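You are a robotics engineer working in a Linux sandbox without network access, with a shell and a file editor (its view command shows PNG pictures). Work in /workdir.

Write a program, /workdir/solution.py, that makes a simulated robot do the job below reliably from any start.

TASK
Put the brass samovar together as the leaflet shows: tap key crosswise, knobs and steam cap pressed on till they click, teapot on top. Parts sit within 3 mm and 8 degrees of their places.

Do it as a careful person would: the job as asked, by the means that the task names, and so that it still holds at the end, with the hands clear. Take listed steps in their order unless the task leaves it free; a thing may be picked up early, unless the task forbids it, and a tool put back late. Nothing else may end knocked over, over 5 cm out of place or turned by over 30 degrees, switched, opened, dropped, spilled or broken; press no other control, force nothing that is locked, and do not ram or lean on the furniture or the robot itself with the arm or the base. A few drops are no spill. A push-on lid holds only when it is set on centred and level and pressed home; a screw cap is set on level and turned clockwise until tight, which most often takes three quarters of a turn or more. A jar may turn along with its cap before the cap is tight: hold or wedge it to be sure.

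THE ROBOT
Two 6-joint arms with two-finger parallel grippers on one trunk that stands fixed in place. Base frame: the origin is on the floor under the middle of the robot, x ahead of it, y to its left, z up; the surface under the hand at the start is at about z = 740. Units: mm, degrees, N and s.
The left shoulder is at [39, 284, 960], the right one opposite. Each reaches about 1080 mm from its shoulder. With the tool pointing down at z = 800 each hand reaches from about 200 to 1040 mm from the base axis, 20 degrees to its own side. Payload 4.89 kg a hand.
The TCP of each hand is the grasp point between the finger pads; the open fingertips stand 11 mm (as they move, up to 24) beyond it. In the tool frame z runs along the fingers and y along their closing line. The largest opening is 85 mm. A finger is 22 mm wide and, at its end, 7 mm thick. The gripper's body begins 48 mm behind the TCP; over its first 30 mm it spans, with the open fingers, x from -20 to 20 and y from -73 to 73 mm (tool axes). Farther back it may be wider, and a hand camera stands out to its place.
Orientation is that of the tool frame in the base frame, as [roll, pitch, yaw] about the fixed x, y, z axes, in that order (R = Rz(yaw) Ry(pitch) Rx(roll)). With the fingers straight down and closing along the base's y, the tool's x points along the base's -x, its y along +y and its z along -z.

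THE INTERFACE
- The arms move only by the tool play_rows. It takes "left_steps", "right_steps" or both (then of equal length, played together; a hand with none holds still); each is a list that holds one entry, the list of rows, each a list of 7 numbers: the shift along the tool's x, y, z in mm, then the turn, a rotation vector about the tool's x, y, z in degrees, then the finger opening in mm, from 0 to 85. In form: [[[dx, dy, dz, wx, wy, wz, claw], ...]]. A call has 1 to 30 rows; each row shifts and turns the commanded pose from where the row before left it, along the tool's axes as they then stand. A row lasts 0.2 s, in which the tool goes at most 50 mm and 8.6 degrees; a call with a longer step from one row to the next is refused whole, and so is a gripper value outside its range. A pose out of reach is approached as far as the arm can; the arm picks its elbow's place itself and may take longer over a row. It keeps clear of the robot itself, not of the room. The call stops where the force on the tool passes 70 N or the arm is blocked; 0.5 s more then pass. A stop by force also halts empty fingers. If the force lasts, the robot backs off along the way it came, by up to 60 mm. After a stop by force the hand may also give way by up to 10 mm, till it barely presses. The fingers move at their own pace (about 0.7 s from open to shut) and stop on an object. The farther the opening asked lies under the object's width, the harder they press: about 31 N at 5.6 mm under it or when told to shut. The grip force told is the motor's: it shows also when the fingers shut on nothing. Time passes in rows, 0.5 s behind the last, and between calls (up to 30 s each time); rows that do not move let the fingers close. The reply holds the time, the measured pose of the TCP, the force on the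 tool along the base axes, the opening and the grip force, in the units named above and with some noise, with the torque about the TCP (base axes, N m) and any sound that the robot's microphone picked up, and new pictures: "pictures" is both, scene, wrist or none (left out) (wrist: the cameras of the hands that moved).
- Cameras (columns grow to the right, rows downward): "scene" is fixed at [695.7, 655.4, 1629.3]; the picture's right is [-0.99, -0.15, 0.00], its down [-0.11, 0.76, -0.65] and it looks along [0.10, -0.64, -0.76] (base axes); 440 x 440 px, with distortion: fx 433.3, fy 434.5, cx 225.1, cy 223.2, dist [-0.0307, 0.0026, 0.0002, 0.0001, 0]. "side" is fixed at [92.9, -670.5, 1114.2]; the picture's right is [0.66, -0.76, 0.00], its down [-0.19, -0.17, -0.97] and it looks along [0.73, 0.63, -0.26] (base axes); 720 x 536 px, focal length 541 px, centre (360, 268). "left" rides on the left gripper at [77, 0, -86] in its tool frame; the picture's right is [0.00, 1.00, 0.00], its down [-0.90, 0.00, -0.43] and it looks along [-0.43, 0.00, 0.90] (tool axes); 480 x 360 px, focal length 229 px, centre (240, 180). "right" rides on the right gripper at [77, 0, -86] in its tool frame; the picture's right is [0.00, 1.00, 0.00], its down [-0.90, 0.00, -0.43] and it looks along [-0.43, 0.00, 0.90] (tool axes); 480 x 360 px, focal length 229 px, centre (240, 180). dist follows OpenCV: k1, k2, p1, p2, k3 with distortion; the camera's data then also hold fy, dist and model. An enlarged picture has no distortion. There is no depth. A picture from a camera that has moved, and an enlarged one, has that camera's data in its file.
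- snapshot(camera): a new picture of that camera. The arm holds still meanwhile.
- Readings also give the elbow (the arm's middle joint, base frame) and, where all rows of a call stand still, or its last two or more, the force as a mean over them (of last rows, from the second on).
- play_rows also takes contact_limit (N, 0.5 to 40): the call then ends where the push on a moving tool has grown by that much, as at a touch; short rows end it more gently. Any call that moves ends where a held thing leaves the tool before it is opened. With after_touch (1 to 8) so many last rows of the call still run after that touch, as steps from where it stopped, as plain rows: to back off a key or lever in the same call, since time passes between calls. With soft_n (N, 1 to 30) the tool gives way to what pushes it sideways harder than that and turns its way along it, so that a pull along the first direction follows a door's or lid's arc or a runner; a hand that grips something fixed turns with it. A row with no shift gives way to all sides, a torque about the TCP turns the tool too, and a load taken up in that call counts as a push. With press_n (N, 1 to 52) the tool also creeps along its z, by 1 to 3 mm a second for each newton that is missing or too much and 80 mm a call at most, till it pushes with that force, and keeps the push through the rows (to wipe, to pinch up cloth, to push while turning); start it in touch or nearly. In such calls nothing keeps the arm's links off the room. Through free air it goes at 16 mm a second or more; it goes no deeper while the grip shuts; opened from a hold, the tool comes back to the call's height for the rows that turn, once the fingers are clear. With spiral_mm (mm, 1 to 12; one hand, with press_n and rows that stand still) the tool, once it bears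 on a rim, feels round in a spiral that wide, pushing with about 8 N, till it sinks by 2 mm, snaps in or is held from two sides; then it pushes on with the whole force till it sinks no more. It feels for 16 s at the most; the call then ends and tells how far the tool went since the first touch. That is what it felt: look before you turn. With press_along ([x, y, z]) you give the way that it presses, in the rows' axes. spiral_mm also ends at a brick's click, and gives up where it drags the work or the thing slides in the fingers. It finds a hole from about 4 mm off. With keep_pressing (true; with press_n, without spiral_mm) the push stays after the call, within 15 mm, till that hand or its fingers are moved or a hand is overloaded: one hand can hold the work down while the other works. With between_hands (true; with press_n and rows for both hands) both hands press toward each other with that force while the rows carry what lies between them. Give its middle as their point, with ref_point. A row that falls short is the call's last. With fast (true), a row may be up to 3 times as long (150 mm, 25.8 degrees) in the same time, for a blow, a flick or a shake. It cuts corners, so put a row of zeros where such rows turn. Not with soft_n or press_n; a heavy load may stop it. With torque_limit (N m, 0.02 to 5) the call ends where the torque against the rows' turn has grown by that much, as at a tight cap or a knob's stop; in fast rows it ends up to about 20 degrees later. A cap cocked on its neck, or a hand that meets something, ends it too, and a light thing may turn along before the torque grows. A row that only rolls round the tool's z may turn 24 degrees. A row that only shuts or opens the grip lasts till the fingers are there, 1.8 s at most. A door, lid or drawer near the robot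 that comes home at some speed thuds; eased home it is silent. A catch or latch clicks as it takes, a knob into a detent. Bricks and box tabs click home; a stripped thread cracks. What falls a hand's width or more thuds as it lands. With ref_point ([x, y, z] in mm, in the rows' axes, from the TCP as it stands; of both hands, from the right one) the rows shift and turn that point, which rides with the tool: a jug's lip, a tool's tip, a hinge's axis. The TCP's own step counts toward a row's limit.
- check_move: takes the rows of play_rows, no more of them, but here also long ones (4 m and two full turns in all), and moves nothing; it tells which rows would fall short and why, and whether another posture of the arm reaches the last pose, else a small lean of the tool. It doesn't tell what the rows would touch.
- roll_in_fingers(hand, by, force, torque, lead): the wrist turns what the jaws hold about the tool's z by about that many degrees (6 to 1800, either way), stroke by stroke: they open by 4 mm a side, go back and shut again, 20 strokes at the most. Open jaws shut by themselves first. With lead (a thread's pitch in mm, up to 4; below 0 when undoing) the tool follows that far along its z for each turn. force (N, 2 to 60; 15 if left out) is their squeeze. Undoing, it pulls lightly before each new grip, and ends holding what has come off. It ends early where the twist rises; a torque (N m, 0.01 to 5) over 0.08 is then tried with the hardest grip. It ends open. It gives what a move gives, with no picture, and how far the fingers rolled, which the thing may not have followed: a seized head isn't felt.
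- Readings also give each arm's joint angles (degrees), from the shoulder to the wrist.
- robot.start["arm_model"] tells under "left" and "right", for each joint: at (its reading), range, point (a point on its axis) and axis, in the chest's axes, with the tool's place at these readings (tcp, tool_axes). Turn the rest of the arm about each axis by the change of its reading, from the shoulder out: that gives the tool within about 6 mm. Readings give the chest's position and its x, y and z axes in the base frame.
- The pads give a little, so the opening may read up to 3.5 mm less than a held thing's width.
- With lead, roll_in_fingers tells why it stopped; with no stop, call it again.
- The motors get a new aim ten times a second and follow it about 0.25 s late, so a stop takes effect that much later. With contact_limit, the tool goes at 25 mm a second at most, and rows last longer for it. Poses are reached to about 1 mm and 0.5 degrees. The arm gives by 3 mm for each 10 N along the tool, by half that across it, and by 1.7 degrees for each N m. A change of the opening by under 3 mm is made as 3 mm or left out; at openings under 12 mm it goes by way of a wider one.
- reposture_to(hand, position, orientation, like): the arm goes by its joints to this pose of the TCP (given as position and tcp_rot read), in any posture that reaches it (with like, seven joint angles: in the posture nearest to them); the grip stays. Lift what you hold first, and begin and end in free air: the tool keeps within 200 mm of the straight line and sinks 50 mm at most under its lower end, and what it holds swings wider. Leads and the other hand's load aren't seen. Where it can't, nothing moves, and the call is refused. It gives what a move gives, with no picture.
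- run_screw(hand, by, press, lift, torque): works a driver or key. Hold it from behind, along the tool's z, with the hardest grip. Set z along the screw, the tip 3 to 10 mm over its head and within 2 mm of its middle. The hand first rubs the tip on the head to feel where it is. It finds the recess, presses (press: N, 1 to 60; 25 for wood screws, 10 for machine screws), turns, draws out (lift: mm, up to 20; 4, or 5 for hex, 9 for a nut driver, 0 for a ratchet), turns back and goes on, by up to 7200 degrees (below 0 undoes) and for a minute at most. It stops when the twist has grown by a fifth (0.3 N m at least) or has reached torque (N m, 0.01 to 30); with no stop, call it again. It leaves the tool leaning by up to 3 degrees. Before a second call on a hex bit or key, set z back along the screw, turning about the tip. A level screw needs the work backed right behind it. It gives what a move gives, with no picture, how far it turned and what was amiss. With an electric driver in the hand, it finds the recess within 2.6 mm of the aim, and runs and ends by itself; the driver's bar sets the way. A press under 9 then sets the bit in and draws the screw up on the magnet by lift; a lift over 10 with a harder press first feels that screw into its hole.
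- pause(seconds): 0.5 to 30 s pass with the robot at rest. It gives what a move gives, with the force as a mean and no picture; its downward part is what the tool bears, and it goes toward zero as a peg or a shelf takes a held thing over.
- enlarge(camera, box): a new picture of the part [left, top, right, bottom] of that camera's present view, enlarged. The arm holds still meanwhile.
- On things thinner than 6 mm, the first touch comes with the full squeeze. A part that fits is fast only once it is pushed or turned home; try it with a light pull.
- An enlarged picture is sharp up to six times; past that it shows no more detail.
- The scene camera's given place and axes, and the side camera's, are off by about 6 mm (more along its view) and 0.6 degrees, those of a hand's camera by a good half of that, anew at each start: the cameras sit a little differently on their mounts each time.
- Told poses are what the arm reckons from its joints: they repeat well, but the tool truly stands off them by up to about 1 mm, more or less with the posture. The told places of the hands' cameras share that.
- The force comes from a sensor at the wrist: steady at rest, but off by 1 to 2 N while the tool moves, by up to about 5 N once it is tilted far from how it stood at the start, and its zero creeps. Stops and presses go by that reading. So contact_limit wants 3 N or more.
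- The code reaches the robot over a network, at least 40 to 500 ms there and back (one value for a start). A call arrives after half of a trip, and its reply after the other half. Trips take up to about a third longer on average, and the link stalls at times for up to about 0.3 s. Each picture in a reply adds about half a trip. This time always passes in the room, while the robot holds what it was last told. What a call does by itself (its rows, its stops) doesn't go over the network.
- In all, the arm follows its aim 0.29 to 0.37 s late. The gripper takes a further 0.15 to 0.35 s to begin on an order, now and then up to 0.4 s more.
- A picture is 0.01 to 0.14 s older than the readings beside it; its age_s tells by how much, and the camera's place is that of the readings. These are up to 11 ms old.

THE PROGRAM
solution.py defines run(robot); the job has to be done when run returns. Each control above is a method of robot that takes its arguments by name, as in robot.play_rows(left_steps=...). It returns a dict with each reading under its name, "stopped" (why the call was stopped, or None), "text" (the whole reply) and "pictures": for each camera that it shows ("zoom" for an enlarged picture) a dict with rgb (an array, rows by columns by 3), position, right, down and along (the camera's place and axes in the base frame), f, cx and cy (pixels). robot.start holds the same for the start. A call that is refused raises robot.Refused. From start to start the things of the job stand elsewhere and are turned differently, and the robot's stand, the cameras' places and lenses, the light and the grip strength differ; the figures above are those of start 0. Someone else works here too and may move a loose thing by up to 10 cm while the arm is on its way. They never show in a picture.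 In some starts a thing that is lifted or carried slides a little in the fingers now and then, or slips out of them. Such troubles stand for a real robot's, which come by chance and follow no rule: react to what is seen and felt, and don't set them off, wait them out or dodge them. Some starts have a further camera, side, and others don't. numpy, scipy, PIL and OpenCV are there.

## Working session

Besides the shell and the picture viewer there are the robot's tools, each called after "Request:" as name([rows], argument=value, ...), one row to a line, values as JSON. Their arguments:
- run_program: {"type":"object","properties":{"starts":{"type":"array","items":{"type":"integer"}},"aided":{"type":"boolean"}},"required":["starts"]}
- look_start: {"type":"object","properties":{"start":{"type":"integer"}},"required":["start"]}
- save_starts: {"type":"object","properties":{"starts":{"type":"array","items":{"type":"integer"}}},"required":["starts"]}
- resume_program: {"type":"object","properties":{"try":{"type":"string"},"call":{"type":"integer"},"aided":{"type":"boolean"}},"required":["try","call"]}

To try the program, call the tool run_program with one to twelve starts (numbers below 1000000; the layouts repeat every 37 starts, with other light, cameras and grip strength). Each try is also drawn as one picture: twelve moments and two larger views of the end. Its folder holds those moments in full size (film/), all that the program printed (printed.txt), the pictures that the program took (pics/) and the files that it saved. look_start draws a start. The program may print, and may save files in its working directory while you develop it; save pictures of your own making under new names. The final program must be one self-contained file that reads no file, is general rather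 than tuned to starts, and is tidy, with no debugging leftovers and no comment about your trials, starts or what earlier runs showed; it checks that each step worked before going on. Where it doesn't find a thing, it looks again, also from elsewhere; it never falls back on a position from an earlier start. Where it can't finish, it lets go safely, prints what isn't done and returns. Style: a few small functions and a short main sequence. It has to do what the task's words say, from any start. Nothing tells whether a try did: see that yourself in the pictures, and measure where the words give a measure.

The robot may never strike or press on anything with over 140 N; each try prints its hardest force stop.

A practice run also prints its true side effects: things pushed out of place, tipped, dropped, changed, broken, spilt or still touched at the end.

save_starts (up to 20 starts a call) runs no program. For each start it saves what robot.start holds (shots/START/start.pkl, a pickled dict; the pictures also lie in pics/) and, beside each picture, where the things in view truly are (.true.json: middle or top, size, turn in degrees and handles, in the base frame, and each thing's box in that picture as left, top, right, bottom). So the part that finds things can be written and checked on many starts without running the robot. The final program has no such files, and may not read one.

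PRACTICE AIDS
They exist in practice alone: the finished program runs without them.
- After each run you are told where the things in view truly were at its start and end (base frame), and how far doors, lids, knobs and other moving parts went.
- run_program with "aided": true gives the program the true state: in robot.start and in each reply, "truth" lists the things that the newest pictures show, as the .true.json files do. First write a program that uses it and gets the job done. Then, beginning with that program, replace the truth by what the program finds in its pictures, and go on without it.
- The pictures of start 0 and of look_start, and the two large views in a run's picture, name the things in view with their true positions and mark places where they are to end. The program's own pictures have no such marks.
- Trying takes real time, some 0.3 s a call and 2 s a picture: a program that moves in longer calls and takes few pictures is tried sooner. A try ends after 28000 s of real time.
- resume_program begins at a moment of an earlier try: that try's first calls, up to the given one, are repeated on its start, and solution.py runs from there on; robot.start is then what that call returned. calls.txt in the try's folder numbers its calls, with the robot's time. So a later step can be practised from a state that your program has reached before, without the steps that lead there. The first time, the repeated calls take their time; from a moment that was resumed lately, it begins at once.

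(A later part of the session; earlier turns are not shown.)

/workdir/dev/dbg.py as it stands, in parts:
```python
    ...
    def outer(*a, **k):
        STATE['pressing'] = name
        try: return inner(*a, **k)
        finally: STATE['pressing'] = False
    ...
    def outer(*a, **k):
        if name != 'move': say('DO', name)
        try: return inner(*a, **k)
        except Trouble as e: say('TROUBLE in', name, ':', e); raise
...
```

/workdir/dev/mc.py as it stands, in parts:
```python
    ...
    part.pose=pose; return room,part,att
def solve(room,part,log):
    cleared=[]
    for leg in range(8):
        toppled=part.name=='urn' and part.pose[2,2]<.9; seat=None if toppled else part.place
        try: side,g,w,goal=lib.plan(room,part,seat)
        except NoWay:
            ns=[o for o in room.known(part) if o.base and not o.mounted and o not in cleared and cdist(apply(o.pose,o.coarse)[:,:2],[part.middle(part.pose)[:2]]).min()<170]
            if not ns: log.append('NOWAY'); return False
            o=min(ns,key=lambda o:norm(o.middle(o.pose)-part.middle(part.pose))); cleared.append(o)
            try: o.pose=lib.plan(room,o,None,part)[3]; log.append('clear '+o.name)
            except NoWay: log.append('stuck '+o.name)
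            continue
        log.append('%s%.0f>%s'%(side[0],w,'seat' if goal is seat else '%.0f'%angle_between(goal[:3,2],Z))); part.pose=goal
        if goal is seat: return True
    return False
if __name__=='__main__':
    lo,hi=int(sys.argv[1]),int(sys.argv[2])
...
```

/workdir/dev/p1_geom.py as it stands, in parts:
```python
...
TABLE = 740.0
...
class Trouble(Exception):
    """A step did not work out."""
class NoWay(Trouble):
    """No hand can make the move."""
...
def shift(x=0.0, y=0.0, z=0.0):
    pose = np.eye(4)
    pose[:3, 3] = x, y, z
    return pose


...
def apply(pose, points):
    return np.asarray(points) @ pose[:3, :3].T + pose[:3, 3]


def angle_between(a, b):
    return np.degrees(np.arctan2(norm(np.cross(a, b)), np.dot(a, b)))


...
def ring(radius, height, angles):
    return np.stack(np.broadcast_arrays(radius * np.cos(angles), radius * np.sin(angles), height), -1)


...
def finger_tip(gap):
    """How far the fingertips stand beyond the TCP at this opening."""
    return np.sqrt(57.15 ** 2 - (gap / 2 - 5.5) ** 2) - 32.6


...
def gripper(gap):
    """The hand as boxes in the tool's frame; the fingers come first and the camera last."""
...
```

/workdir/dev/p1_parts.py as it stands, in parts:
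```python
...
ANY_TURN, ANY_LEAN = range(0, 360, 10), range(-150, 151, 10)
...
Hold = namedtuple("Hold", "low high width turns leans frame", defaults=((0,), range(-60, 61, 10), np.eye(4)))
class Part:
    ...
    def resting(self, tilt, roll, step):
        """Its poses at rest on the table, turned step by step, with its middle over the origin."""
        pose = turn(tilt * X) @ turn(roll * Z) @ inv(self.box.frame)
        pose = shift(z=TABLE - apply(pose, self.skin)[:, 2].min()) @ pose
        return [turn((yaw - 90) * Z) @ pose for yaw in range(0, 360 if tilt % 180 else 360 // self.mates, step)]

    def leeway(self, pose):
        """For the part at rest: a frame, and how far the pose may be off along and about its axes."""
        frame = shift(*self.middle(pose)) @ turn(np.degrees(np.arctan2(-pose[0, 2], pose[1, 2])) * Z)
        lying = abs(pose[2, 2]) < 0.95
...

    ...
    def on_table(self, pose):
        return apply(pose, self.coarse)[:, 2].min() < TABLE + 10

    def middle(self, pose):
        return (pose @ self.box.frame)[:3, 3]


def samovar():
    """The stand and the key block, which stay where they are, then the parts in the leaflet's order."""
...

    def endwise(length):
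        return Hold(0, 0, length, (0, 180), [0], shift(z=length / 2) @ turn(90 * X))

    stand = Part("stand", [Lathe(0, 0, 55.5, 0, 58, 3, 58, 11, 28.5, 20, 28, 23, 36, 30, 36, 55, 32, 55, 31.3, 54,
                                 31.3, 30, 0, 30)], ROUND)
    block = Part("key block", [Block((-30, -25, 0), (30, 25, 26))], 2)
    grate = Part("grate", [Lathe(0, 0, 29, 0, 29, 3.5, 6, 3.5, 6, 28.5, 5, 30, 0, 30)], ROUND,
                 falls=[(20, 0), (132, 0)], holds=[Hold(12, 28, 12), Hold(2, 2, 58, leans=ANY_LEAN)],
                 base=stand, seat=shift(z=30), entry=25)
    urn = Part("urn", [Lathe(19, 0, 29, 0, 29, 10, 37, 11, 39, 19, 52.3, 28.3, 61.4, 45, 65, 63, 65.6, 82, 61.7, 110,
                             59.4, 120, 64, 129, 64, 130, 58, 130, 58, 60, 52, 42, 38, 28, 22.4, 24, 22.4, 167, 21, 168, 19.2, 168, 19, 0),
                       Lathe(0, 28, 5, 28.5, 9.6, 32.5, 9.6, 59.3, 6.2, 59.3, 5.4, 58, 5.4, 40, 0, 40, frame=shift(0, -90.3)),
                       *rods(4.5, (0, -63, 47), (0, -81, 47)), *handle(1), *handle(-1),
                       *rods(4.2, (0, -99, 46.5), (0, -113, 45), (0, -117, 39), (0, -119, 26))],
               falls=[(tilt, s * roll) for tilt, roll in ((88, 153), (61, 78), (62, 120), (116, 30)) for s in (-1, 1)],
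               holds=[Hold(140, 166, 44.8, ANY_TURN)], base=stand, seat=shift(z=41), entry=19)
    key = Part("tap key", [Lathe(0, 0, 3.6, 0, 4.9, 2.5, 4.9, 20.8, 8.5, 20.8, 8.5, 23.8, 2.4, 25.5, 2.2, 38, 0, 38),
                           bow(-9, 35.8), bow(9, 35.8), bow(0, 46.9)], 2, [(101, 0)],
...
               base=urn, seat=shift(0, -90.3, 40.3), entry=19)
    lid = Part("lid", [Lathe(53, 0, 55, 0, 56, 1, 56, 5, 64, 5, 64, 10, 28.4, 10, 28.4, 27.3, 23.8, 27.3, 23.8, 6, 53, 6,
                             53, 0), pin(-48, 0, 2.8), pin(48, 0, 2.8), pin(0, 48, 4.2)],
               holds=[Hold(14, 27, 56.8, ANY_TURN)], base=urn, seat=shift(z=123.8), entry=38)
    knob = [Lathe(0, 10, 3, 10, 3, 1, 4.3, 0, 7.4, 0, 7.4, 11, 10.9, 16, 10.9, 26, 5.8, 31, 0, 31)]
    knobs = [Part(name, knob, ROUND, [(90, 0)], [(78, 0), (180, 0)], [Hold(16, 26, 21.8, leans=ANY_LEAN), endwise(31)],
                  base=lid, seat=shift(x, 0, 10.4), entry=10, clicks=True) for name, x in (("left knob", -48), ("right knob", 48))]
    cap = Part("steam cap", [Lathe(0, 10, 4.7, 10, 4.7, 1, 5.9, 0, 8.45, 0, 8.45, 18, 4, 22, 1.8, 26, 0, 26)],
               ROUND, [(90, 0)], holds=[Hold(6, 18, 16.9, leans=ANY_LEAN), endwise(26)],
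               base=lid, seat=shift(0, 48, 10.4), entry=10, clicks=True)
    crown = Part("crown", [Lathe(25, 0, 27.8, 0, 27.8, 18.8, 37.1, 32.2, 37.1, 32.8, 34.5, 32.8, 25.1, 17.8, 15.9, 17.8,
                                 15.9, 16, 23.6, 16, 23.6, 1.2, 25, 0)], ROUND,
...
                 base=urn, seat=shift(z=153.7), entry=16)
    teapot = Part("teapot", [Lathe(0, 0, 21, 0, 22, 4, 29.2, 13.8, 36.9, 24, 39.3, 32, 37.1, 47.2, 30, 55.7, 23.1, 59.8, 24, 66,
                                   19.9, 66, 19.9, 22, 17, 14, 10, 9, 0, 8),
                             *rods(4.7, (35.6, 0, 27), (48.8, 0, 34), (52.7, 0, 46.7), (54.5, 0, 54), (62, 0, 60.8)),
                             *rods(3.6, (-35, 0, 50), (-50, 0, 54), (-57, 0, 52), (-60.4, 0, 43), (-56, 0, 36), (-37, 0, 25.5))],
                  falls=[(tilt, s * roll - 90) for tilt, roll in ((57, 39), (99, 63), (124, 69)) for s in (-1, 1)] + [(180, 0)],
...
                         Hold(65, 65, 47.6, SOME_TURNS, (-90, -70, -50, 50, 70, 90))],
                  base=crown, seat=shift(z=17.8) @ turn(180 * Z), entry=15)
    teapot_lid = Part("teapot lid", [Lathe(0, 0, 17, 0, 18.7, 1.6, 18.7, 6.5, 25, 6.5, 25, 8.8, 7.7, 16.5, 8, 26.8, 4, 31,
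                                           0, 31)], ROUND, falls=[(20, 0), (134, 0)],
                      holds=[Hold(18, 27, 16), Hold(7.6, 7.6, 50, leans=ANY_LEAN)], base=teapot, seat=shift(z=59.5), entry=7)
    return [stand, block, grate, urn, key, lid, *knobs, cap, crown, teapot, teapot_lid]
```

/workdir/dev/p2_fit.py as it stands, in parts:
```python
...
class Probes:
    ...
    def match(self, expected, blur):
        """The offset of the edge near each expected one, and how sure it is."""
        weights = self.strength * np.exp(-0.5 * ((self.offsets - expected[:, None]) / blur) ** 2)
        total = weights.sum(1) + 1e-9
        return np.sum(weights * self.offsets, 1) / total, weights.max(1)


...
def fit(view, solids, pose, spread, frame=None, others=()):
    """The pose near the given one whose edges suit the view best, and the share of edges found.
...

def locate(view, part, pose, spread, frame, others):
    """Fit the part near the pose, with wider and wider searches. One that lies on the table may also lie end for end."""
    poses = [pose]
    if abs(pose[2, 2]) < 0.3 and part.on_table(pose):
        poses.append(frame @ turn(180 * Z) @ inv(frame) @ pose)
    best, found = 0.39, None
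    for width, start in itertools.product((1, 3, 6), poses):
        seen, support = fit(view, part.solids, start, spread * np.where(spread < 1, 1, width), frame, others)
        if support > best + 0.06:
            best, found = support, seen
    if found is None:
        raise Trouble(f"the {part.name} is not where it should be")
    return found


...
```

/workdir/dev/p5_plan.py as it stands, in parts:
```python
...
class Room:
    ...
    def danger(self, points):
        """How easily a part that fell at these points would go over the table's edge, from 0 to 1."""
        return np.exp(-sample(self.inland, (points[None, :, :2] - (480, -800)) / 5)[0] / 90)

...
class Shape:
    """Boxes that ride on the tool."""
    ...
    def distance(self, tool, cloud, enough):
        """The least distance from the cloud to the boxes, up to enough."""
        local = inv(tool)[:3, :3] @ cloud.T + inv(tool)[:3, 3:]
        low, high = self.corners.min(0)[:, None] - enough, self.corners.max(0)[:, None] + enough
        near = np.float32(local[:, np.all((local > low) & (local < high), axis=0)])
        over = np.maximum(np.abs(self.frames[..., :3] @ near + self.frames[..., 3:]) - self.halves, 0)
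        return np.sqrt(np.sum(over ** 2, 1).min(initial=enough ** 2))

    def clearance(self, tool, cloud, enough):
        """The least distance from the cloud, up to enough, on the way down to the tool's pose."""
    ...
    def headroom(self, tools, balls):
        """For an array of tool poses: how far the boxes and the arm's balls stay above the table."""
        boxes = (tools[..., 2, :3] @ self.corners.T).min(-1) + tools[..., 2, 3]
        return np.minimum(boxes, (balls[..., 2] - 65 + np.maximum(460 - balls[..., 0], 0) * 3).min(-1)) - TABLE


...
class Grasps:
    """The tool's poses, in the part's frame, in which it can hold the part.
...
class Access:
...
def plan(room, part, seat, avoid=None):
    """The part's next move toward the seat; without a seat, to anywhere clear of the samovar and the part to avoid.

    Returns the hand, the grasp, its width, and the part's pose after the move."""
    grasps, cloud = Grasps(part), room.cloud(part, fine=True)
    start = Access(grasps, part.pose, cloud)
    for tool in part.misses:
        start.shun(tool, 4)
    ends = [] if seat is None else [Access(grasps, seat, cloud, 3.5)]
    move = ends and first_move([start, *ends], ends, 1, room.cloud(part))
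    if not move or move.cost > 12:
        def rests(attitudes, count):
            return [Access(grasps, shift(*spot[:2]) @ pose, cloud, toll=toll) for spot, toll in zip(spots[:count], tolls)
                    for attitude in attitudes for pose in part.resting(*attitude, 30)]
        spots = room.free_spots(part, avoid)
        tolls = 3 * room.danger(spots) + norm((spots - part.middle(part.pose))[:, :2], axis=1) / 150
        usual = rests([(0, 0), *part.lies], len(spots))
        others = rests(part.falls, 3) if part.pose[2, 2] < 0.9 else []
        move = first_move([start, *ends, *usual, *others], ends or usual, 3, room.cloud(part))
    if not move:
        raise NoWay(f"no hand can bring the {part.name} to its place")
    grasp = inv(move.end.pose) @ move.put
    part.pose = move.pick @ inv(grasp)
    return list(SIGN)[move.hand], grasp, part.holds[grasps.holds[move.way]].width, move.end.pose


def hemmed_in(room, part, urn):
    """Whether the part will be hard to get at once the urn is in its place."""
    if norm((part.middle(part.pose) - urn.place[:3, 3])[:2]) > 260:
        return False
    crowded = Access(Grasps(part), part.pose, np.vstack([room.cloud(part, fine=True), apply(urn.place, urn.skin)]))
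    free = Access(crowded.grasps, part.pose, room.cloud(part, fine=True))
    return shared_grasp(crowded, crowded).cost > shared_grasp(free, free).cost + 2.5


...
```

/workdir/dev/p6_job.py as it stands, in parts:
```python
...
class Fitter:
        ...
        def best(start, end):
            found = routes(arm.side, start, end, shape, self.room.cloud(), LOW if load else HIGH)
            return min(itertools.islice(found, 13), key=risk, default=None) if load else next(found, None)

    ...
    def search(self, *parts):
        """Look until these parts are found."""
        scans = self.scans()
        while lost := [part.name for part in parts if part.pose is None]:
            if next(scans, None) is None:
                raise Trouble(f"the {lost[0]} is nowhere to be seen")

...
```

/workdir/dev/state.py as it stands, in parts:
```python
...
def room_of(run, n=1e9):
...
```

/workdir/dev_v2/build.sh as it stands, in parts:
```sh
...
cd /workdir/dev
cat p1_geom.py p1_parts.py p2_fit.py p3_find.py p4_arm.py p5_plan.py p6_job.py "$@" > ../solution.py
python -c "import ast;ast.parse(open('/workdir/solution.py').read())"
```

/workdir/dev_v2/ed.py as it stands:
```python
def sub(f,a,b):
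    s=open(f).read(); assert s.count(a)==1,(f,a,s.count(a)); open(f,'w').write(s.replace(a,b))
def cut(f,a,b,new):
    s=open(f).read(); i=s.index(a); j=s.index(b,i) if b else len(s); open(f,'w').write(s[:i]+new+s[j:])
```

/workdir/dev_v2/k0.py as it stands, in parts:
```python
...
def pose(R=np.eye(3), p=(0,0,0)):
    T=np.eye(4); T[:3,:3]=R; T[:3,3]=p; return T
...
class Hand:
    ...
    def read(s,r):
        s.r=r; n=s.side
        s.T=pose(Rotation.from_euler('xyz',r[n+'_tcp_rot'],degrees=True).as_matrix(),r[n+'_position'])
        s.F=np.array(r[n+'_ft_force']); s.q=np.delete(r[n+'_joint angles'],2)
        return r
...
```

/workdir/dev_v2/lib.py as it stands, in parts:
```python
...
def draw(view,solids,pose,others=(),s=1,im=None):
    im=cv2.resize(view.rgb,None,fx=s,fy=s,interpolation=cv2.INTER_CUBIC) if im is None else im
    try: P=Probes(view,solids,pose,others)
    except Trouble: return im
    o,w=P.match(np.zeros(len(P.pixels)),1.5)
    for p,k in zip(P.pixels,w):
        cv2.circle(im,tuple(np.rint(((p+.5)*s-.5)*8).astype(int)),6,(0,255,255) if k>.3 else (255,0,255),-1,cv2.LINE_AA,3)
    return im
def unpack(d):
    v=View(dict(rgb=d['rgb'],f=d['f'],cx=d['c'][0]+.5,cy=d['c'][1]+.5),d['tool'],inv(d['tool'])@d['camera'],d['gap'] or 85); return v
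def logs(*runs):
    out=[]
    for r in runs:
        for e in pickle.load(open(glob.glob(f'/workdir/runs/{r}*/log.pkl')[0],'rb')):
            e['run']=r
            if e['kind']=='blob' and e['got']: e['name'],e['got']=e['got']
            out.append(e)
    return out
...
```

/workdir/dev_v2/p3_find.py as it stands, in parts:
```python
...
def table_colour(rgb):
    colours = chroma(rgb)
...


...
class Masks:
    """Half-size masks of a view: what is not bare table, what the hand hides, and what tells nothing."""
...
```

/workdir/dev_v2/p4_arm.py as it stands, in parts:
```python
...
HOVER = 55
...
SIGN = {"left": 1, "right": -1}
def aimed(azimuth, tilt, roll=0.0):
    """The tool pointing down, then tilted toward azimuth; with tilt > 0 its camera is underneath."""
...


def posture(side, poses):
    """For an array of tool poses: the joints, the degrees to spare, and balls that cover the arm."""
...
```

```bash
cd /workdir/dev && cat > /tmp/t3.py <<'EOF'
import sys; sys.path.insert(0,'/workdir/dev')
from lib import *
E=[e for e in logs('027_start79') if e['kind']=='blob' and e['n'] in(117,126,142)]
key=samovar()[4]; ims=[]
for e in E:
    v=unpack(e['view']); best=[]; m=Masks(v,table_colour(v.rgb)); ev=np.float32(m.filled)
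    for t in (70,80,90):
      for r in (-80,-60,-40,40,60,80):
        c=[m.match(key,shift(*e['point'][:2])@pose,ev) for pose in key.resting(t,r,15)]
        for _,p in sorted(c,key=lambda c:-c[0])[:2]:
            sp,fr=key.leeway(p)
            for _ in range(2): p,s=fit(v,key.solids,p,np.array([2,2,.7,4,8,5]),fr)
            best.append((round(s,2),round(np.degrees(np.arccos(p[2,2]))),round(np.degrees(np.arctan2(p[2,0],p[2,1]))),key.middle(p),p))
    best.sort(key=lambda b:b[0]); print([b[:4] for b in best[-3:]]); ims.append(draw(v,key.solids,best[-1][4]))
cv2.imwrite('/tmp/m.png',np.hstack(ims)[...,::-1])
EOF
OMP_NUM_THREADS=1 python /tmp/t3.py | sed 's/np.float64//g; s/array//g'
```

```text
[((0.64), 82, 90, ([723.03, -46.99, 757.5 ])), ((0.72), 69, 90, ([725.51, -42.93, 754.05])), ((0.72), 70, 90, ([724.73, -44.26, 755.81]))]
[((0.68), 69, -90, ([725.82, -42.86, 753.58])), ((0.68), 69, -90, ([725.8 , -42.86, 753.63])), ((0.68), 69, 90, ([725.7 , -42.96, 754.02]))]
[((0.72), 69, 90, ([724.51, -43.4 , 753.8 ])), ((0.72), 69, -90, ([724.76, -43.71, 753.03])), ((0.73), 69, -90, ([724.92, -44.05, 752.64]))]
```

View /tmp/m.png

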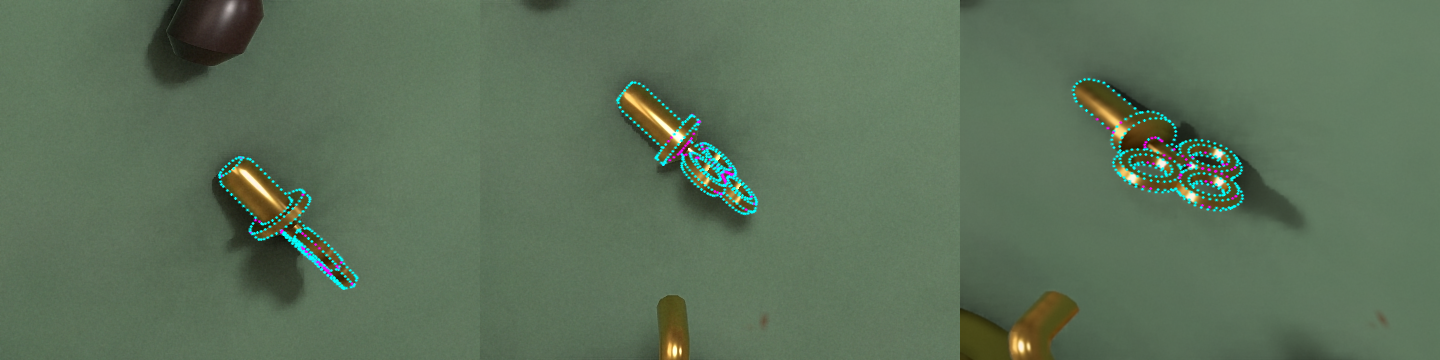

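```bash
cd /workdir/dev && python - <<'EOF'
from ed import *
sub('p1_parts.py','''    def leeway(self, pose):''','''    def rivals(self, pose):
        """Poses that a part which lies on the table like this could be mistaken in."""
        tilt = angle_between(pose[:3, 2], Z)
        alike = [way for way in (*self.lies, *self.falls) if abs(way[0] - tilt) < 20 < tilt and self.on_table(pose)]
        return [shift(*self.middle(pose)[:2]) @ other for way in alike for other in self.resting(*way, 30)]

    def leeway(self, pose):''')
cut('p2_fit.py','def locate(','    if found is None','''def locate(view, part, pose, spread, frame, others):
    """Fit the part near the pose, with wider and wider searches."""
    starts = [(width, pose, spread, frame) for width in (1, 3, 6)]
    starts += [(2, rival, *part.leeway(rival)) for rival in part.rivals(pose)]
    best, found = 0.39, None
    for width, start, spread, frame in starts:
        seen, support = fit(view, part.solids, start, spread * np.where(spread < 1, 1, width), frame, others)
        if support > best + 0.06:
            best, found = support, seen
''')
sub('p1_parts.py','2, [(101, 0)],\n','2, [(101, 0)], [(69, 90)],\n')
sub('p1_parts.py','[(78, 0), (180, 0)], [Hold(16, 26, 21.8, leans=ANY_LEAN), endwise(31)],','[(78, 0), (135, 0), (180, 0)],\n                  [Hold(16, 26, 21.8, leans=ANY_LEAN), endwise(31), Hold(1, 9, 14.8, leans=ANY_LEAN)],')
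sub('p1_parts.py','ROUND, [(90, 0)], holds=[Hold(6, 18','ROUND, [(90, 0)], [(130, 0)], [Hold(6, 18')
sub('p1_parts.py','falls=[(20, 0), (132, 0)]','falls=[(132, 0)]')
sub('p1_parts.py','falls=[(20, 0), (134, 0)]','falls=[(134, 0)]')
sub('p5_plan.py','''    grasps, cloud = Grasps(part), room.cloud(part, fine=True)
    start = Access''','''    grasps, cloud, own = Grasps(part), room.cloud(part, fine=True), apply(part.pose, part.skin)
    above = cloud[cloud[:, 2] > own[:, 2].max() - 8]
    if part.on_table(part.pose) and cKDTree(own[:, :2]).query(above[:, :2])[0].min(initial=9) < 3:
        raise NoWay(f"the {part.name} lies under something")
    start = Access''')
sub('p5_plan.py','others = rests(part.falls, 3) if part.pose[2, 2] < 0.9 else []','others = rests(part.falls, 3) if part.pose[2, 2] < 0.9 and not part.lies else []')
sub('p5_plan.py','def hemmed_in(','''def plan_push(room, part):
    """A hand, and its poses before and after a stroke of the shut fingertips that pushes the part into the open."""
    cloud, own, shape = room.cloud(part), apply(part.pose, part.coarse), Shape(gripper(0))
    middle, strides = part.middle(part.pose), np.linspace(0, 1, 12)
    everything, low = cKDTree(cloud[:, :2]), cKDTree(cloud[cloud[:, 2] < own[:, 2].max() + 3, :2])
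    berth = min(low.query(middle[:2])[0], part.box.half.max() + 8) - 3
    headings = np.arange(0, 360, 15)
    ends = middle + ring(90, 0, np.radians(headings))
    appeal = np.minimum(everything.query(ends[:, :2])[0], 100) - 250 * room.danger(ends)
    stances = list(itertools.product((0, -30, 30, -50, -65), (0, 180, 90, 270, 45, 135, 225, 315)))
    for heading in headings[np.argsort(-appeal)[:16]]:
        along = ring(1, 0, np.radians(heading))
        if low.query((middle + np.outer(90 * strides, along))[:, :2])[0].min() < berth:
            continue
        behind = ((middle - own) @ along).max() + 22
        for (tilt, azimuth), side in itertools.product(stances, sorted(SIGN, key=lambda side: -SIGN[side] * middle[1])):
            tool = shift(*(middle - behind * along)[:2]) @ aimed(heading + azimuth, tilt) @ shift(z=-finger_tip(0))
            tool = shift(z=TABLE + 3 - apply(tool, shape.corners)[:, 2].min()) @ tool
            way = np.array([shift(*102 * stride * along) @ tool for stride in strides])
            _, spare, balls = posture(side, np.array([*way, *shift(z=HOVER) @ way]))
            if tool[2, 3] < TABLE + 28 and spare.min() > 6 and shape.headroom(way, balls[:12]).min() > 2 \\
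                    and shape.clearance(tool, np.vstack([cloud, own]), 5) > 4 and shape.clearance(way[-1], cloud, 5) > 4 \\
                    and all(shape.distance(pose, cloud, 5) > 4 for pose in way) and cdist(np.vstack(balls), cloud[::5]).min() > 70:
                return side, tool, way[-1]
    raise Trouble(f"no hand can get at the {part.name}")


def hemmed_in(''')
cut('mc.py','def solve(','if __name__','''def solve(room,part,log):
    for leg in range(8):
        toppled=part.name=='urn' and part.pose[2,2]<.9; seat=None if toppled else part.place
        try: side,g,w,goal=lib.plan(room,part,seat)
        except NoWay:
            try: side,a,b=plan_push(room,part)
            except Trouble: log.append('NOPUSH'); return False
            u=(b-a)[:3,3]; part.pose=shift(*u*.8)@part.pose; log.append('push%.0f/%.0f'%(np.degrees(np.arctan2(u[1],u[0])),angle_between(a[:3,2],-Z)))
            continue
        log.append('%s%.0f>%s'%(side[0],w,'seat' if goal is seat else '%.0f'%angle_between(goal[:3,2],Z))); part.pose=goal
        if goal is seat: return True
    return False
''')
EOF
cat > real.py <<'EOF'
from mc import *
import re
for run,name in [('027_start75','teapot'),('027_start77','teapot'),('026_start37','teapot'),('027_start76','tap key'),('027_start78','tap key'),('026_start46','tap key'),('027_start77','steam cap'),('027_start81','steam cap'),('027_start79','left knob'),('027_start75','right knob'),('027_start76','right knob'),('027_start79','right knob'),('027_start78','crown')][int(sys.argv[1])::2]:
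    txt=open(f'/workdir/runs/{run}/dbg.txt').read(); m=re.search(r'#(\d+) GAVEUP '+name,txt); n=300 if name=='crown' else int(m[1]) if m else 1e9
    room,P=room_of(run,n); part=P[name]
    for p in room.parts[2:room.parts.index(part)]:
        if not p.on_table(p.pose) or 'knob' in p.name and p is not part: p.pose=p.place
    log=[]; t=time.time(); m=part.middle(part.pose); print(run,name,(m-room.parts[0].pose[:3,3]).round(),round(angle_between(part.pose[:3,2],Z)),solve(room,part,log),' '.join(log),'%.0fs'%(time.time()-t),flush=True)
EOF
export OMP_NUM_THREADS=1; (timeout 550 python real.py 0 > /tmp/a.txt 2>&1 &) ; timeout 550 python real.py 1 > /tmp/b.txt 2>&1; while pgrep -f real.py >/dev/null; do sleep 1; done; cat /tmp/a.txt /tmp/b.txt
```

```text
027_start75 teapot [  10. -173.   38.] 59 True push180/50 r48>seat 15s
026_start37 teapot [ -27. -220.   35.] 60 True push-90/0 r48>0 r48>seat 20s
027_start78 tap key [-171.  183.    7.] 101 True push0/0 r35>seat 0s
027_start77 steam cap [68. 17.  8.] 90 False NOPUSH 0s
027_start79 left knob [-125.   14.   11.] 78 True push90/50 l22>seat 0s
027_start76 right knob [ -46. -210.   16.] 180 True r15>90 r22>seat 5s
027_start78 crown [-92.  12.  31.] 73 True push75/50 l74>seat 4s
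027_start77 teapot [-139. -362.   40.] 124 False push0/0 push75/0 push-75/50 push105/50 push-75/50 push105/50 push-75/50 push105/50 131s
027_start76 tap key [-130.  324.    8.] 101 True push75/50 l35>seat 0s
026_start46 tap key [  -3. -217.    7.] 101 True r10>101 r35>seat 1s
027_start81 steam cap [128.  30.   9.] 90 False NOPUSH 15s
027_start75 right knob [ -18. -125.   16.] 180 True r15>90 r22>seat 4s
027_start79 right knob [-111. -184.   16.] 180 True r15>90 r22>seat 5s
```

```bash
cd /workdir/dev; ls; wc -l p*.py; cat build.sh; cat p1_geom.py p1_parts.py
```

```text
ba.py
build.sh
c1.py
c2.py
dbg.py
drops.sh
e1.py
e2.py
e3.py
e4.py
ed.py
ev.sh
inject.py
k0.py
kin_test.py
lib.py
mc.py
ml.py
models0.py
mont.py
ov.py
p1_geom.py
p1_parts.py
p2_fit.py
p3_find.py
p4_arm.py
p5_plan.py
p6_job.py
real.py
rect.py
refine.py
show.sh
st.pkl
stable.py
state.py
sv.py
t1.py
t2.py
t3.py
t4.py
t5.py
t6.py
t7.py
tplan.py
x1.py
  228 p1_geom.py
  119 p1_parts.py
  133 p2_fit.py
  104 p3_find.py
  179 p4_arm.py
  337 p5_plan.py
  266 p6_job.py
 1366 total
#!/bin/sh
cd /workdir/dev
cat p1_geom.py p1_parts.py p2_fit.py p3_find.py p4_arm.py p5_plan.py p6_job.py "$@" > ../solution.py
python -c "import ast;ast.parse(open('/workdir/solution.py').read())"
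"""Assemble the brass samovar in the leaflet's order, with two arms and their hand cameras.

Units are mm, degrees and N. A pose is a 4 x 4 matrix in the base frame. A part's own frame has
its origin in the middle of its foot and z along its axis; the urn's tap points along its -y.
"""
import itertools
from collections import namedtuple
from contextlib import suppress
from functools import cache, cached_property

import cv2
import numpy as np
from scipy.ndimage import gaussian_filter1d, maximum_filter1d
from scipy.spatial import ConvexHull, cKDTree
from scipy.spatial.distance import cdist
from scipy.spatial.transform import Rotation, Slerp

TABLE = 740.0
X, Y, Z = np.eye(3)
inv = np.linalg.inv
norm = np.linalg.norm


class Trouble(Exception):
    """A step did not work out."""


class NoWay(Trouble):
    """No hand can make the move."""


class OutOfSight(Trouble):
    """Too little of a part shows in the picture."""


# ---------------------------------------------------------------- poses

def shift(x=0.0, y=0.0, z=0.0):
    pose = np.eye(4)
    pose[:3, 3] = x, y, z
    return pose


def turn(vector):
    pose = np.eye(4)
    pose[:3, :3] = cv2.Rodrigues(np.radians(np.asarray(vector, float)))[0]
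    return pose


def turn_of(pose):
    return Rotation.from_matrix(pose[:3, :3]).as_rotvec(degrees=True)


def nudge(step):
    """The pose made of three shifts and a rotation vector."""
    return shift(*step[:3]) @ turn(step[3:])


def apply(pose, points):
    return np.asarray(points) @ pose[:3, :3].T + pose[:3, 3]


def angle_between(a, b):
    return np.degrees(np.arctan2(norm(np.cross(a, b)), np.dot(a, b)))


def swing(a, b):
    """The shortest rotation vector that takes direction a to direction b."""
    axis = np.cross(a, b)
    return angle_between(a, b) * (axis / norm(axis) if norm(axis) > 1e-9 else X)


# ---------------------------------------------------------------- solids

def ring(radius, height, angles):
    return np.stack(np.broadcast_arrays(radius * np.cos(angles), radius * np.sin(angles), height), -1)


class Lathe:
    """A solid of revolution, given as r, z, r, z, ... anticlockwise round its section."""

    def __init__(self, *profile, frame=np.eye(4), creased=True):
        self.frame, self.creased = frame, creased
        self.corners = np.reshape(profile, (-1, 2)).astype(float)
        self.sides = np.diff(self.corners, axis=0)
        self.normals = self.sides[:, ::-1] * (1, -1) / norm(self.sides, axis=1)[:, None]

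    def skin(self, spacing):
        points = []
        for corner, side in zip(self.corners, self.sides):
            for share in np.linspace(0, 1, int(norm(side) / spacing) + 1, endpoint=False):
                r, z = corner + share * side
                points.append(ring(r, z, np.linspace(0, 2 * np.pi, int(6.3 * r / spacing) + 4, endpoint=False)))
        return np.vstack(points)

    def edges(self, eye, spacing):
        """Points, tangents and outward directions along the creases and contours seen from eye."""
        found = [np.zeros((0, 3, 3))]
        for (r, z), before, after in zip(self.corners[1:], self.normals, np.roll(self.normals, -1, 0)):
            if r > 0 and self.creased:
                angles = np.linspace(0, 2 * np.pi, int(6.3 * r / spacing) + 8, endpoint=False)
                points = ring(r, z, angles)
                facing = [np.sum(ring(*normal, angles) * (eye - points), 1) > 0 for normal in (before, after)]
                sharp = before @ after < 0.8
                keep = facing[0] | facing[1] if sharp else facing[0] ^ facing[1]
                found.append(np.stack([points, ring(1, 0, angles + np.pi / 2), ring(*before + after, angles)], 1)[keep])
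        for (r, z), side, normal in zip(self.corners, self.sides, self.normals):
            cosine = (r - normal[1] * (eye[2] - z) / normal[0]) / (norm(eye[:2]) + 1e-9) if normal[0] > 0 else 2
            if abs(cosine) < 1:
                count = int(norm(side) / spacing) + 1
                along = (r, z) + (np.arange(count)[:, None] + 0.5) / count * side
                for angle in np.arctan2(eye[1], eye[0]) + np.arccos(cosine) * np.array([-1, 1]):
                    angles = np.full(count, angle)
                    found.append(np.stack([ring(*along.T, angles), ring(*side, angles), ring(*normal, angles)], 1))
        return np.vstack(found)

    def hides(self, points, eye):
        """Which of the lines from the points to eye pass through the solid."""
        ray = eye - points
        rise = np.where(np.abs(ray[:, 2:]) < 1e-3, 1e-3, ray[:, 2:])
        first, slope = (self.corners[:-1, 1] - points[:, 2:]) / rise, self.sides[:, 1] / rise
        flat = np.sum(ray[:, :2] ** 2, 1)[:, None]
        mixed = np.sum(ray[:, :2] * points[:, :2], 1)[:, None]
        own = np.sum(points[:, :2] ** 2, 1)[:, None]
        r, dr = self.corners[:-1, 0], self.sides[:, 0]
        a = flat * slope ** 2 - dr ** 2 + 1e-12
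        b = (flat * first + mixed) * slope - r * dr
        square = b * b - a * (own + (2 * mixed + flat * first) * first - r * r)
        root, hit = np.sqrt(np.abs(square)), False
        for share in (-b - root) / a, (-b + root) / a:
            hit = hit | (square > 0) & (np.abs(share - 0.5) < 0.5) & (np.abs(first + share * slope - 0.5) < 0.5)
        return hit.any(1)


class Block:
    """A box between two corners."""

    def __init__(self, low, high, frame=np.eye(4)):
        self.frame = frame @ shift(*np.add(low, high) / 2)
        self.half = np.abs(np.subtract(high, low)) / 2

    def skin(self, spacing):
        grid = np.meshgrid(*[np.linspace(-h, h, int(2 * h / spacing) + 2) for h in self.half])
        points = np.stack(grid, -1).reshape(-1, 3)
        return points[self.distance(points) > -1e-6]

    def edges(self, eye, spacing):
        found = []
        for axis, signs in itertools.product(range(3), itertools.product((-1, 1), repeat=2)):
            out, tangent = np.insert(signs, axis, 0), np.eye(3)[axis]
            along = np.arange(1 - self.half[axis], self.half[axis] - 1, spacing)
            found += [[out * self.half + a * tangent, tangent, out] for a in along]
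        return np.array(found)

    def hides(self, points, eye):
        ray = eye - points + 1e-9
        middle, half = -points / ray, self.half / np.abs(ray)
        return np.maximum((middle - half).max(1), 0) < np.minimum((middle + half).min(1), 1)

    def distance(self, points):
        over = np.abs(points) - self.half
        return norm(np.maximum(over, 0), axis=1) + np.minimum(over.max(1), 0)


def rods(radius, *joints):
    """Round bars from joint to joint."""
    return [Lathe(0, 0, radius, 0, radius, norm(b - a), 0, norm(b - a), frame=shift(*a) @ turn(swing(Z, b - a)),
                  creased=len(joints) == 2) for a, b in itertools.pairwise(np.array(joints, float))]


def skin(solids, spacing):
    """Points on the surfaces of the solids."""
    return np.vstack([apply(solid.frame, solid.skin(spacing)) for solid in solids])


def hidden(bodies, points, eye):
    """Which points are hidden from eye by the bodies, each a pair of solids and their pose."""
    result = np.zeros(len(points), bool)
    for solids, pose in bodies:
        for solid in solids:
            local = inv(pose @ solid.frame)
            result[~result] = solid.hides(apply(local, points[~result]), apply(local, eye))
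    return result


def outline(solids, pose, eye, spacing, others):
    """Points and tangents, in the base frame, of the edges of the solids that eye can see."""
    edges = []
    for solid in solids:
        frame = pose @ solid.frame
        edges.append(solid.edges(apply(inv(frame), eye), spacing) @ frame[:3, :3].T)
        edges[-1][:, 0] += frame[:3, 3]
    points, tangents, out = np.vstack(edges).transpose(1, 0, 2)
    lifted = points + 0.2 * out / norm(out, axis=1)[:, None]
    seen = ~hidden([(solids, pose), *others], lifted, eye)
    return points[seen], tangents[seen]


def finger_tip(gap):
    """How far the fingertips stand beyond the TCP at this opening."""
    return np.sqrt(57.15 ** 2 - (gap / 2 - 5.5) ** 2) - 32.6


def bar(a, b, width, thickness):
    """A link of the gripper between two points (y, z)."""
    a, b = np.array([0, *a]), np.array([0, *b])
    return Block((-width, -thickness, -thickness), (width, thickness, norm(b - a) + thickness),
                 shift(*a) @ turn(swing(Z, b - a)))


def gripper(gap):
    """The hand as boxes in the tool's frame; the fingers come first and the camera last."""
    tip, y = finger_tip(gap), gap / 2
    knuckle = 57 + 0.13 * gap, tip - 85 - 0.1 * gap
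    sides = [[Block((-11, s * y, tip - 37.5), (11, s * (y + 7), tip)),
              Block((-7.5, s * y, tip - 45), (7.5, s * (y + 13.5), tip - 6.5)),
              bar((s * (y + 7.5), tip - 44), (s * 13, -76), 19.5, 6),
              bar((s * (y + 25), tip - 50), (s * knuckle[0], knuckle[1]), 13.5, 6.5)] for s in (-1, 1)]
    return [*itertools.chain(*zip(*sides)), Block((-20, -22, -100), (20, 22, -48)),
            Block((-22, -68, -100), (22, 68, -65)), Block((-48, -40, -200), (40, 40, -98)),
            Block((-57, -22, -124), (-30, 22, -79)), Block((38, -18, -124), (97, 18, -80))]


def pad_faces(gap):
    """The faces of the finger pads that a hand's own camera sees."""
    tip, y = finger_tip(gap), gap / 2
    return [face for s in (-1, 1) for face in (Block((-11, s * y, tip - 37.7), (11, s * y, tip - 0.4)),
                                               Block((11, s * (y + 1.5), tip - 37.7), (11, s * (y + 6.65), tip - 3.7)))]


# ---------------------------------------------------------------- the samovar's parts

ROUND = 36
ANY_TURN, ANY_LEAN = range(0, 360, 10), range(-150, 151, 10)
SOME_TURNS, SOME_LEANS = ANY_TURN[::2], range(-160, 161, 20)

# The fingers close, `width` apart, on the stretch of the frame's z axis from `low` to `high`.
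# The tool may be turned about that axis, and lean away from it.
Hold = namedtuple("Hold", "low high width turns leans frame", defaults=((0,), range(-60, 61, 10), np.eye(4)))


class Part:
    """A thing on the table.

    It looks the same in `mates` turns about its axis. It stands upright or `lies` at one of some
    attitudes, each a tilt of its axis and a roll about it; `falls` are those it takes only by mishap.
    Its place is `seat` in the frame of `base`, and it sinks by `entry` on its way there."""

    def __init__(self, name, solids, mates=1, lies=(), falls=(), holds=(), base=None, seat=None, entry=0, clicks=False):
        self.name, self.solids, self.mates, self.lies, self.falls = name, solids, mates, lies, falls
        self.holds, self.base, self.seat, self.entry, self.clicks = holds, base, seat, entry, clicks
        self.coarse = skin(solids, 7)
        self.box = Block(self.coarse.min(0), self.coarse.max(0))
        self.skin = skin(solids, min(self.box.half.max() / 15, 2.5))
        self.pose, self.mounted, self.misses = None, False, []

    def resting(self, tilt, roll, step):
        """Its poses at rest on the table, turned step by step, with its middle over the origin."""
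        pose = turn(tilt * X) @ turn(roll * Z) @ inv(self.box.frame)
        pose = shift(z=TABLE - apply(pose, self.skin)[:, 2].min()) @ pose
        return [turn((yaw - 90) * Z) @ pose for yaw in range(0, 360 if tilt % 180 else 360 // self.mates, step)]

    def rivals(self, pose):
        """Poses that a part which lies on the table like this could be mistaken in."""
        tilt = angle_between(pose[:3, 2], Z)
        alike = [way for way in (*self.lies, *self.falls) if abs(way[0] - tilt) < 20 < tilt and self.on_table(pose)]
        return [shift(*self.middle(pose)[:2]) @ other for way in alike for other in self.resting(*way, 30)]

    def leeway(self, pose):
        """For the part at rest: a frame, and how far the pose may be off along and about its axes."""
        frame = shift(*self.middle(pose)) @ turn(np.degrees(np.arctan2(-pose[0, 2], pose[1, 2])) * Z)
        lying = abs(pose[2, 2]) < 0.95
        return np.array([2.5, 2.5, 0.7, 0.9 * lying, 0.9 * lying, 3] if self.on_table(pose) else [1.0] * 6), frame

    @property
    def place(self):
        return self.base.pose @ self.seat

    @property
    def top(self):
        return apply(self.pose, 2 * self.box.half[2] * Z)

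    def on_table(self, pose):
        return apply(pose, self.coarse)[:, 2].min() < TABLE + 10

    def middle(self, pose):
        return (pose @ self.box.frame)[:3, 3]


def samovar():
    """The stand and the key block, which stay where they are, then the parts in the leaflet's order."""
    def pin(x, y, r):
        return Lathe(0, 10, r, 10, r, 18.5, r - 0.9, 20.2, 0, 20.2, frame=shift(x, y))

    def bow(x, z):
        return Lathe(3.8, 0, 5, -2.1, 7.2, -2.1, 8.5, 0, 7.2, 2.1, 5, 2.1, 3.8, 0, frame=shift(x, 0, z) @ turn(90 * X))

    def handle(s):
        stays = [rods(2.8, (s * 61, y, 99), (s * 78, y, 99), (s * 86.5, y, 107)) for y in (-20, 20)]
        return itertools.chain(rods(7, (s * 88.2, -26, 111), (s * 88.2, 26, 111)), *stays)

    def endwise(length):
        return Hold(0, 0, length, (0, 180), [0], shift(z=length / 2) @ turn(90 * X))

    stand = Part("stand", [Lathe(0, 0, 55.5, 0, 58, 3, 58, 11, 28.5, 20, 28, 23, 36, 30, 36, 55, 32, 55, 31.3, 54,
                                 31.3, 30, 0, 30)], ROUND)
    block = Part("key block", [Block((-30, -25, 0), (30, 25, 26))], 2)
    grate = Part("grate", [Lathe(0, 0, 29, 0, 29, 3.5, 6, 3.5, 6, 28.5, 5, 30, 0, 30)], ROUND,
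                 falls=[(132, 0)], holds=[Hold(12, 28, 12), Hold(2, 2, 58, leans=ANY_LEAN)],
                 base=stand, seat=shift(z=30), entry=25)
    urn = Part("urn", [Lathe(19, 0, 29, 0, 29, 10, 37, 11, 39, 19, 52.3, 28.3, 61.4, 45, 65, 63, 65.6, 82, 61.7, 110,
                             59.4, 120, 64, 129, 64, 130, 58, 130, 58, 60, 52, 42, 38, 28, 22.4, 24, 22.4, 167, 21, 168, 19.2, 168, 19, 0),
                       Lathe(0, 28, 5, 28.5, 9.6, 32.5, 9.6, 59.3, 6.2, 59.3, 5.4, 58, 5.4, 40, 0, 40, frame=shift(0, -90.3)),
                       *rods(4.5, (0, -63, 47), (0, -81, 47)), *handle(1), *handle(-1),
                       *rods(4.2, (0, -99, 46.5), (0, -113, 45), (0, -117, 39), (0, -119, 26))],
               falls=[(tilt, s * roll) for tilt, roll in ((88, 153), (61, 78), (62, 120), (116, 30)) for s in (-1, 1)],
               holds=[Hold(140, 166, 44.8, ANY_TURN)], base=stand, seat=shift(z=41), entry=19)
    key = Part("tap key", [Lathe(0, 0, 3.6, 0, 4.9, 2.5, 4.9, 20.8, 8.5, 20.8, 8.5, 23.8, 2.4, 25.5, 2.2, 38, 0, 38),
                           bow(-9, 35.8), bow(9, 35.8), bow(0, 46.9)], 2, [(101, 0)], [(69, 90)],
               holds=[Hold(35.8, 35.8, 35, [90], ANY_LEAN), Hold(33, 47, 4.3), Hold(10, 10, 9.8, [90], ANY_LEAN)],
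               base=urn, seat=shift(0, -90.3, 40.3), entry=19)
    lid = Part("lid", [Lathe(53, 0, 55, 0, 56, 1, 56, 5, 64, 5, 64, 10, 28.4, 10, 28.4, 27.3, 23.8, 27.3, 23.8, 6, 53, 6,
                             53, 0), pin(-48, 0, 2.8), pin(48, 0, 2.8), pin(0, 48, 4.2)],
               holds=[Hold(14, 27, 56.8, ANY_TURN)], base=urn, seat=shift(z=123.8), entry=38)
    knob = [Lathe(0, 10, 3, 10, 3, 1, 4.3, 0, 7.4, 0, 7.4, 11, 10.9, 16, 10.9, 26, 5.8, 31, 0, 31)]
    knobs = [Part(name, knob, ROUND, [(90, 0)], [(78, 0), (135, 0), (180, 0)],
                  [Hold(16, 26, 21.8, leans=ANY_LEAN), endwise(31), Hold(1, 9, 14.8, leans=ANY_LEAN)],
                  base=lid, seat=shift(x, 0, 10.4), entry=10, clicks=True) for name, x in (("left knob", -48), ("right knob", 48))]
    cap = Part("steam cap", [Lathe(0, 10, 4.7, 10, 4.7, 1, 5.9, 0, 8.45, 0, 8.45, 18, 4, 22, 1.8, 26, 0, 26)],
               ROUND, [(90, 0)], [(130, 0)], [Hold(6, 18, 16.9, leans=ANY_LEAN), endwise(26)],
               base=lid, seat=shift(0, 48, 10.4), entry=10, clicks=True)
    crown = Part("crown", [Lathe(25, 0, 27.8, 0, 27.8, 18.8, 37.1, 32.2, 37.1, 32.8, 34.5, 32.8, 25.1, 17.8, 15.9, 17.8,
                                 15.9, 16, 23.6, 16, 23.6, 1.2, 25, 0)], ROUND,
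                 falls=[(74, 0), (180, 0)], holds=[Hold(32, 32, 74, leans=ANY_LEAN), Hold(3, 17, 55.6, leans=ANY_LEAN)],
                 base=urn, seat=shift(z=153.7), entry=16)
    teapot = Part("teapot", [Lathe(0, 0, 21, 0, 22, 4, 29.2, 13.8, 36.9, 24, 39.3, 32, 37.1, 47.2, 30, 55.7, 23.1, 59.8, 24, 66,
                                   19.9, 66, 19.9, 22, 17, 14, 10, 9, 0, 8),
                             *rods(4.7, (35.6, 0, 27), (48.8, 0, 34), (52.7, 0, 46.7), (54.5, 0, 54), (62, 0, 60.8)),
                             *rods(3.6, (-35, 0, 50), (-50, 0, 54), (-57, 0, 52), (-60.4, 0, 43), (-56, 0, 36), (-37, 0, 25.5))],
                  falls=[(tilt, s * roll - 90) for tilt, roll in ((57, 39), (99, 63), (124, 69)) for s in (-1, 1)] + [(180, 0)],
                  holds=[Hold(65, 65, 47.6, ANY_TURN, range(-30, 31, 10)), Hold(33, 33, 78.6, SOME_TURNS, SOME_LEANS),
                         Hold(65, 65, 47.6, SOME_TURNS, (-90, -70, -50, 50, 70, 90))],
                  base=crown, seat=shift(z=17.8) @ turn(180 * Z), entry=15)
    teapot_lid = Part("teapot lid", [Lathe(0, 0, 17, 0, 18.7, 1.6, 18.7, 6.5, 25, 6.5, 25, 8.8, 7.7, 16.5, 8, 26.8, 4, 31,
                                           0, 31)], ROUND, falls=[(134, 0)],
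                      holds=[Hold(18, 27, 16), Hold(7.6, 7.6, 50, leans=ANY_LEAN)], base=teapot, seat=shift(z=59.5), entry=7)
    return [stand, block, grate, urn, key, lid, *knobs, cap, crown, teapot, teapot_lid]
```

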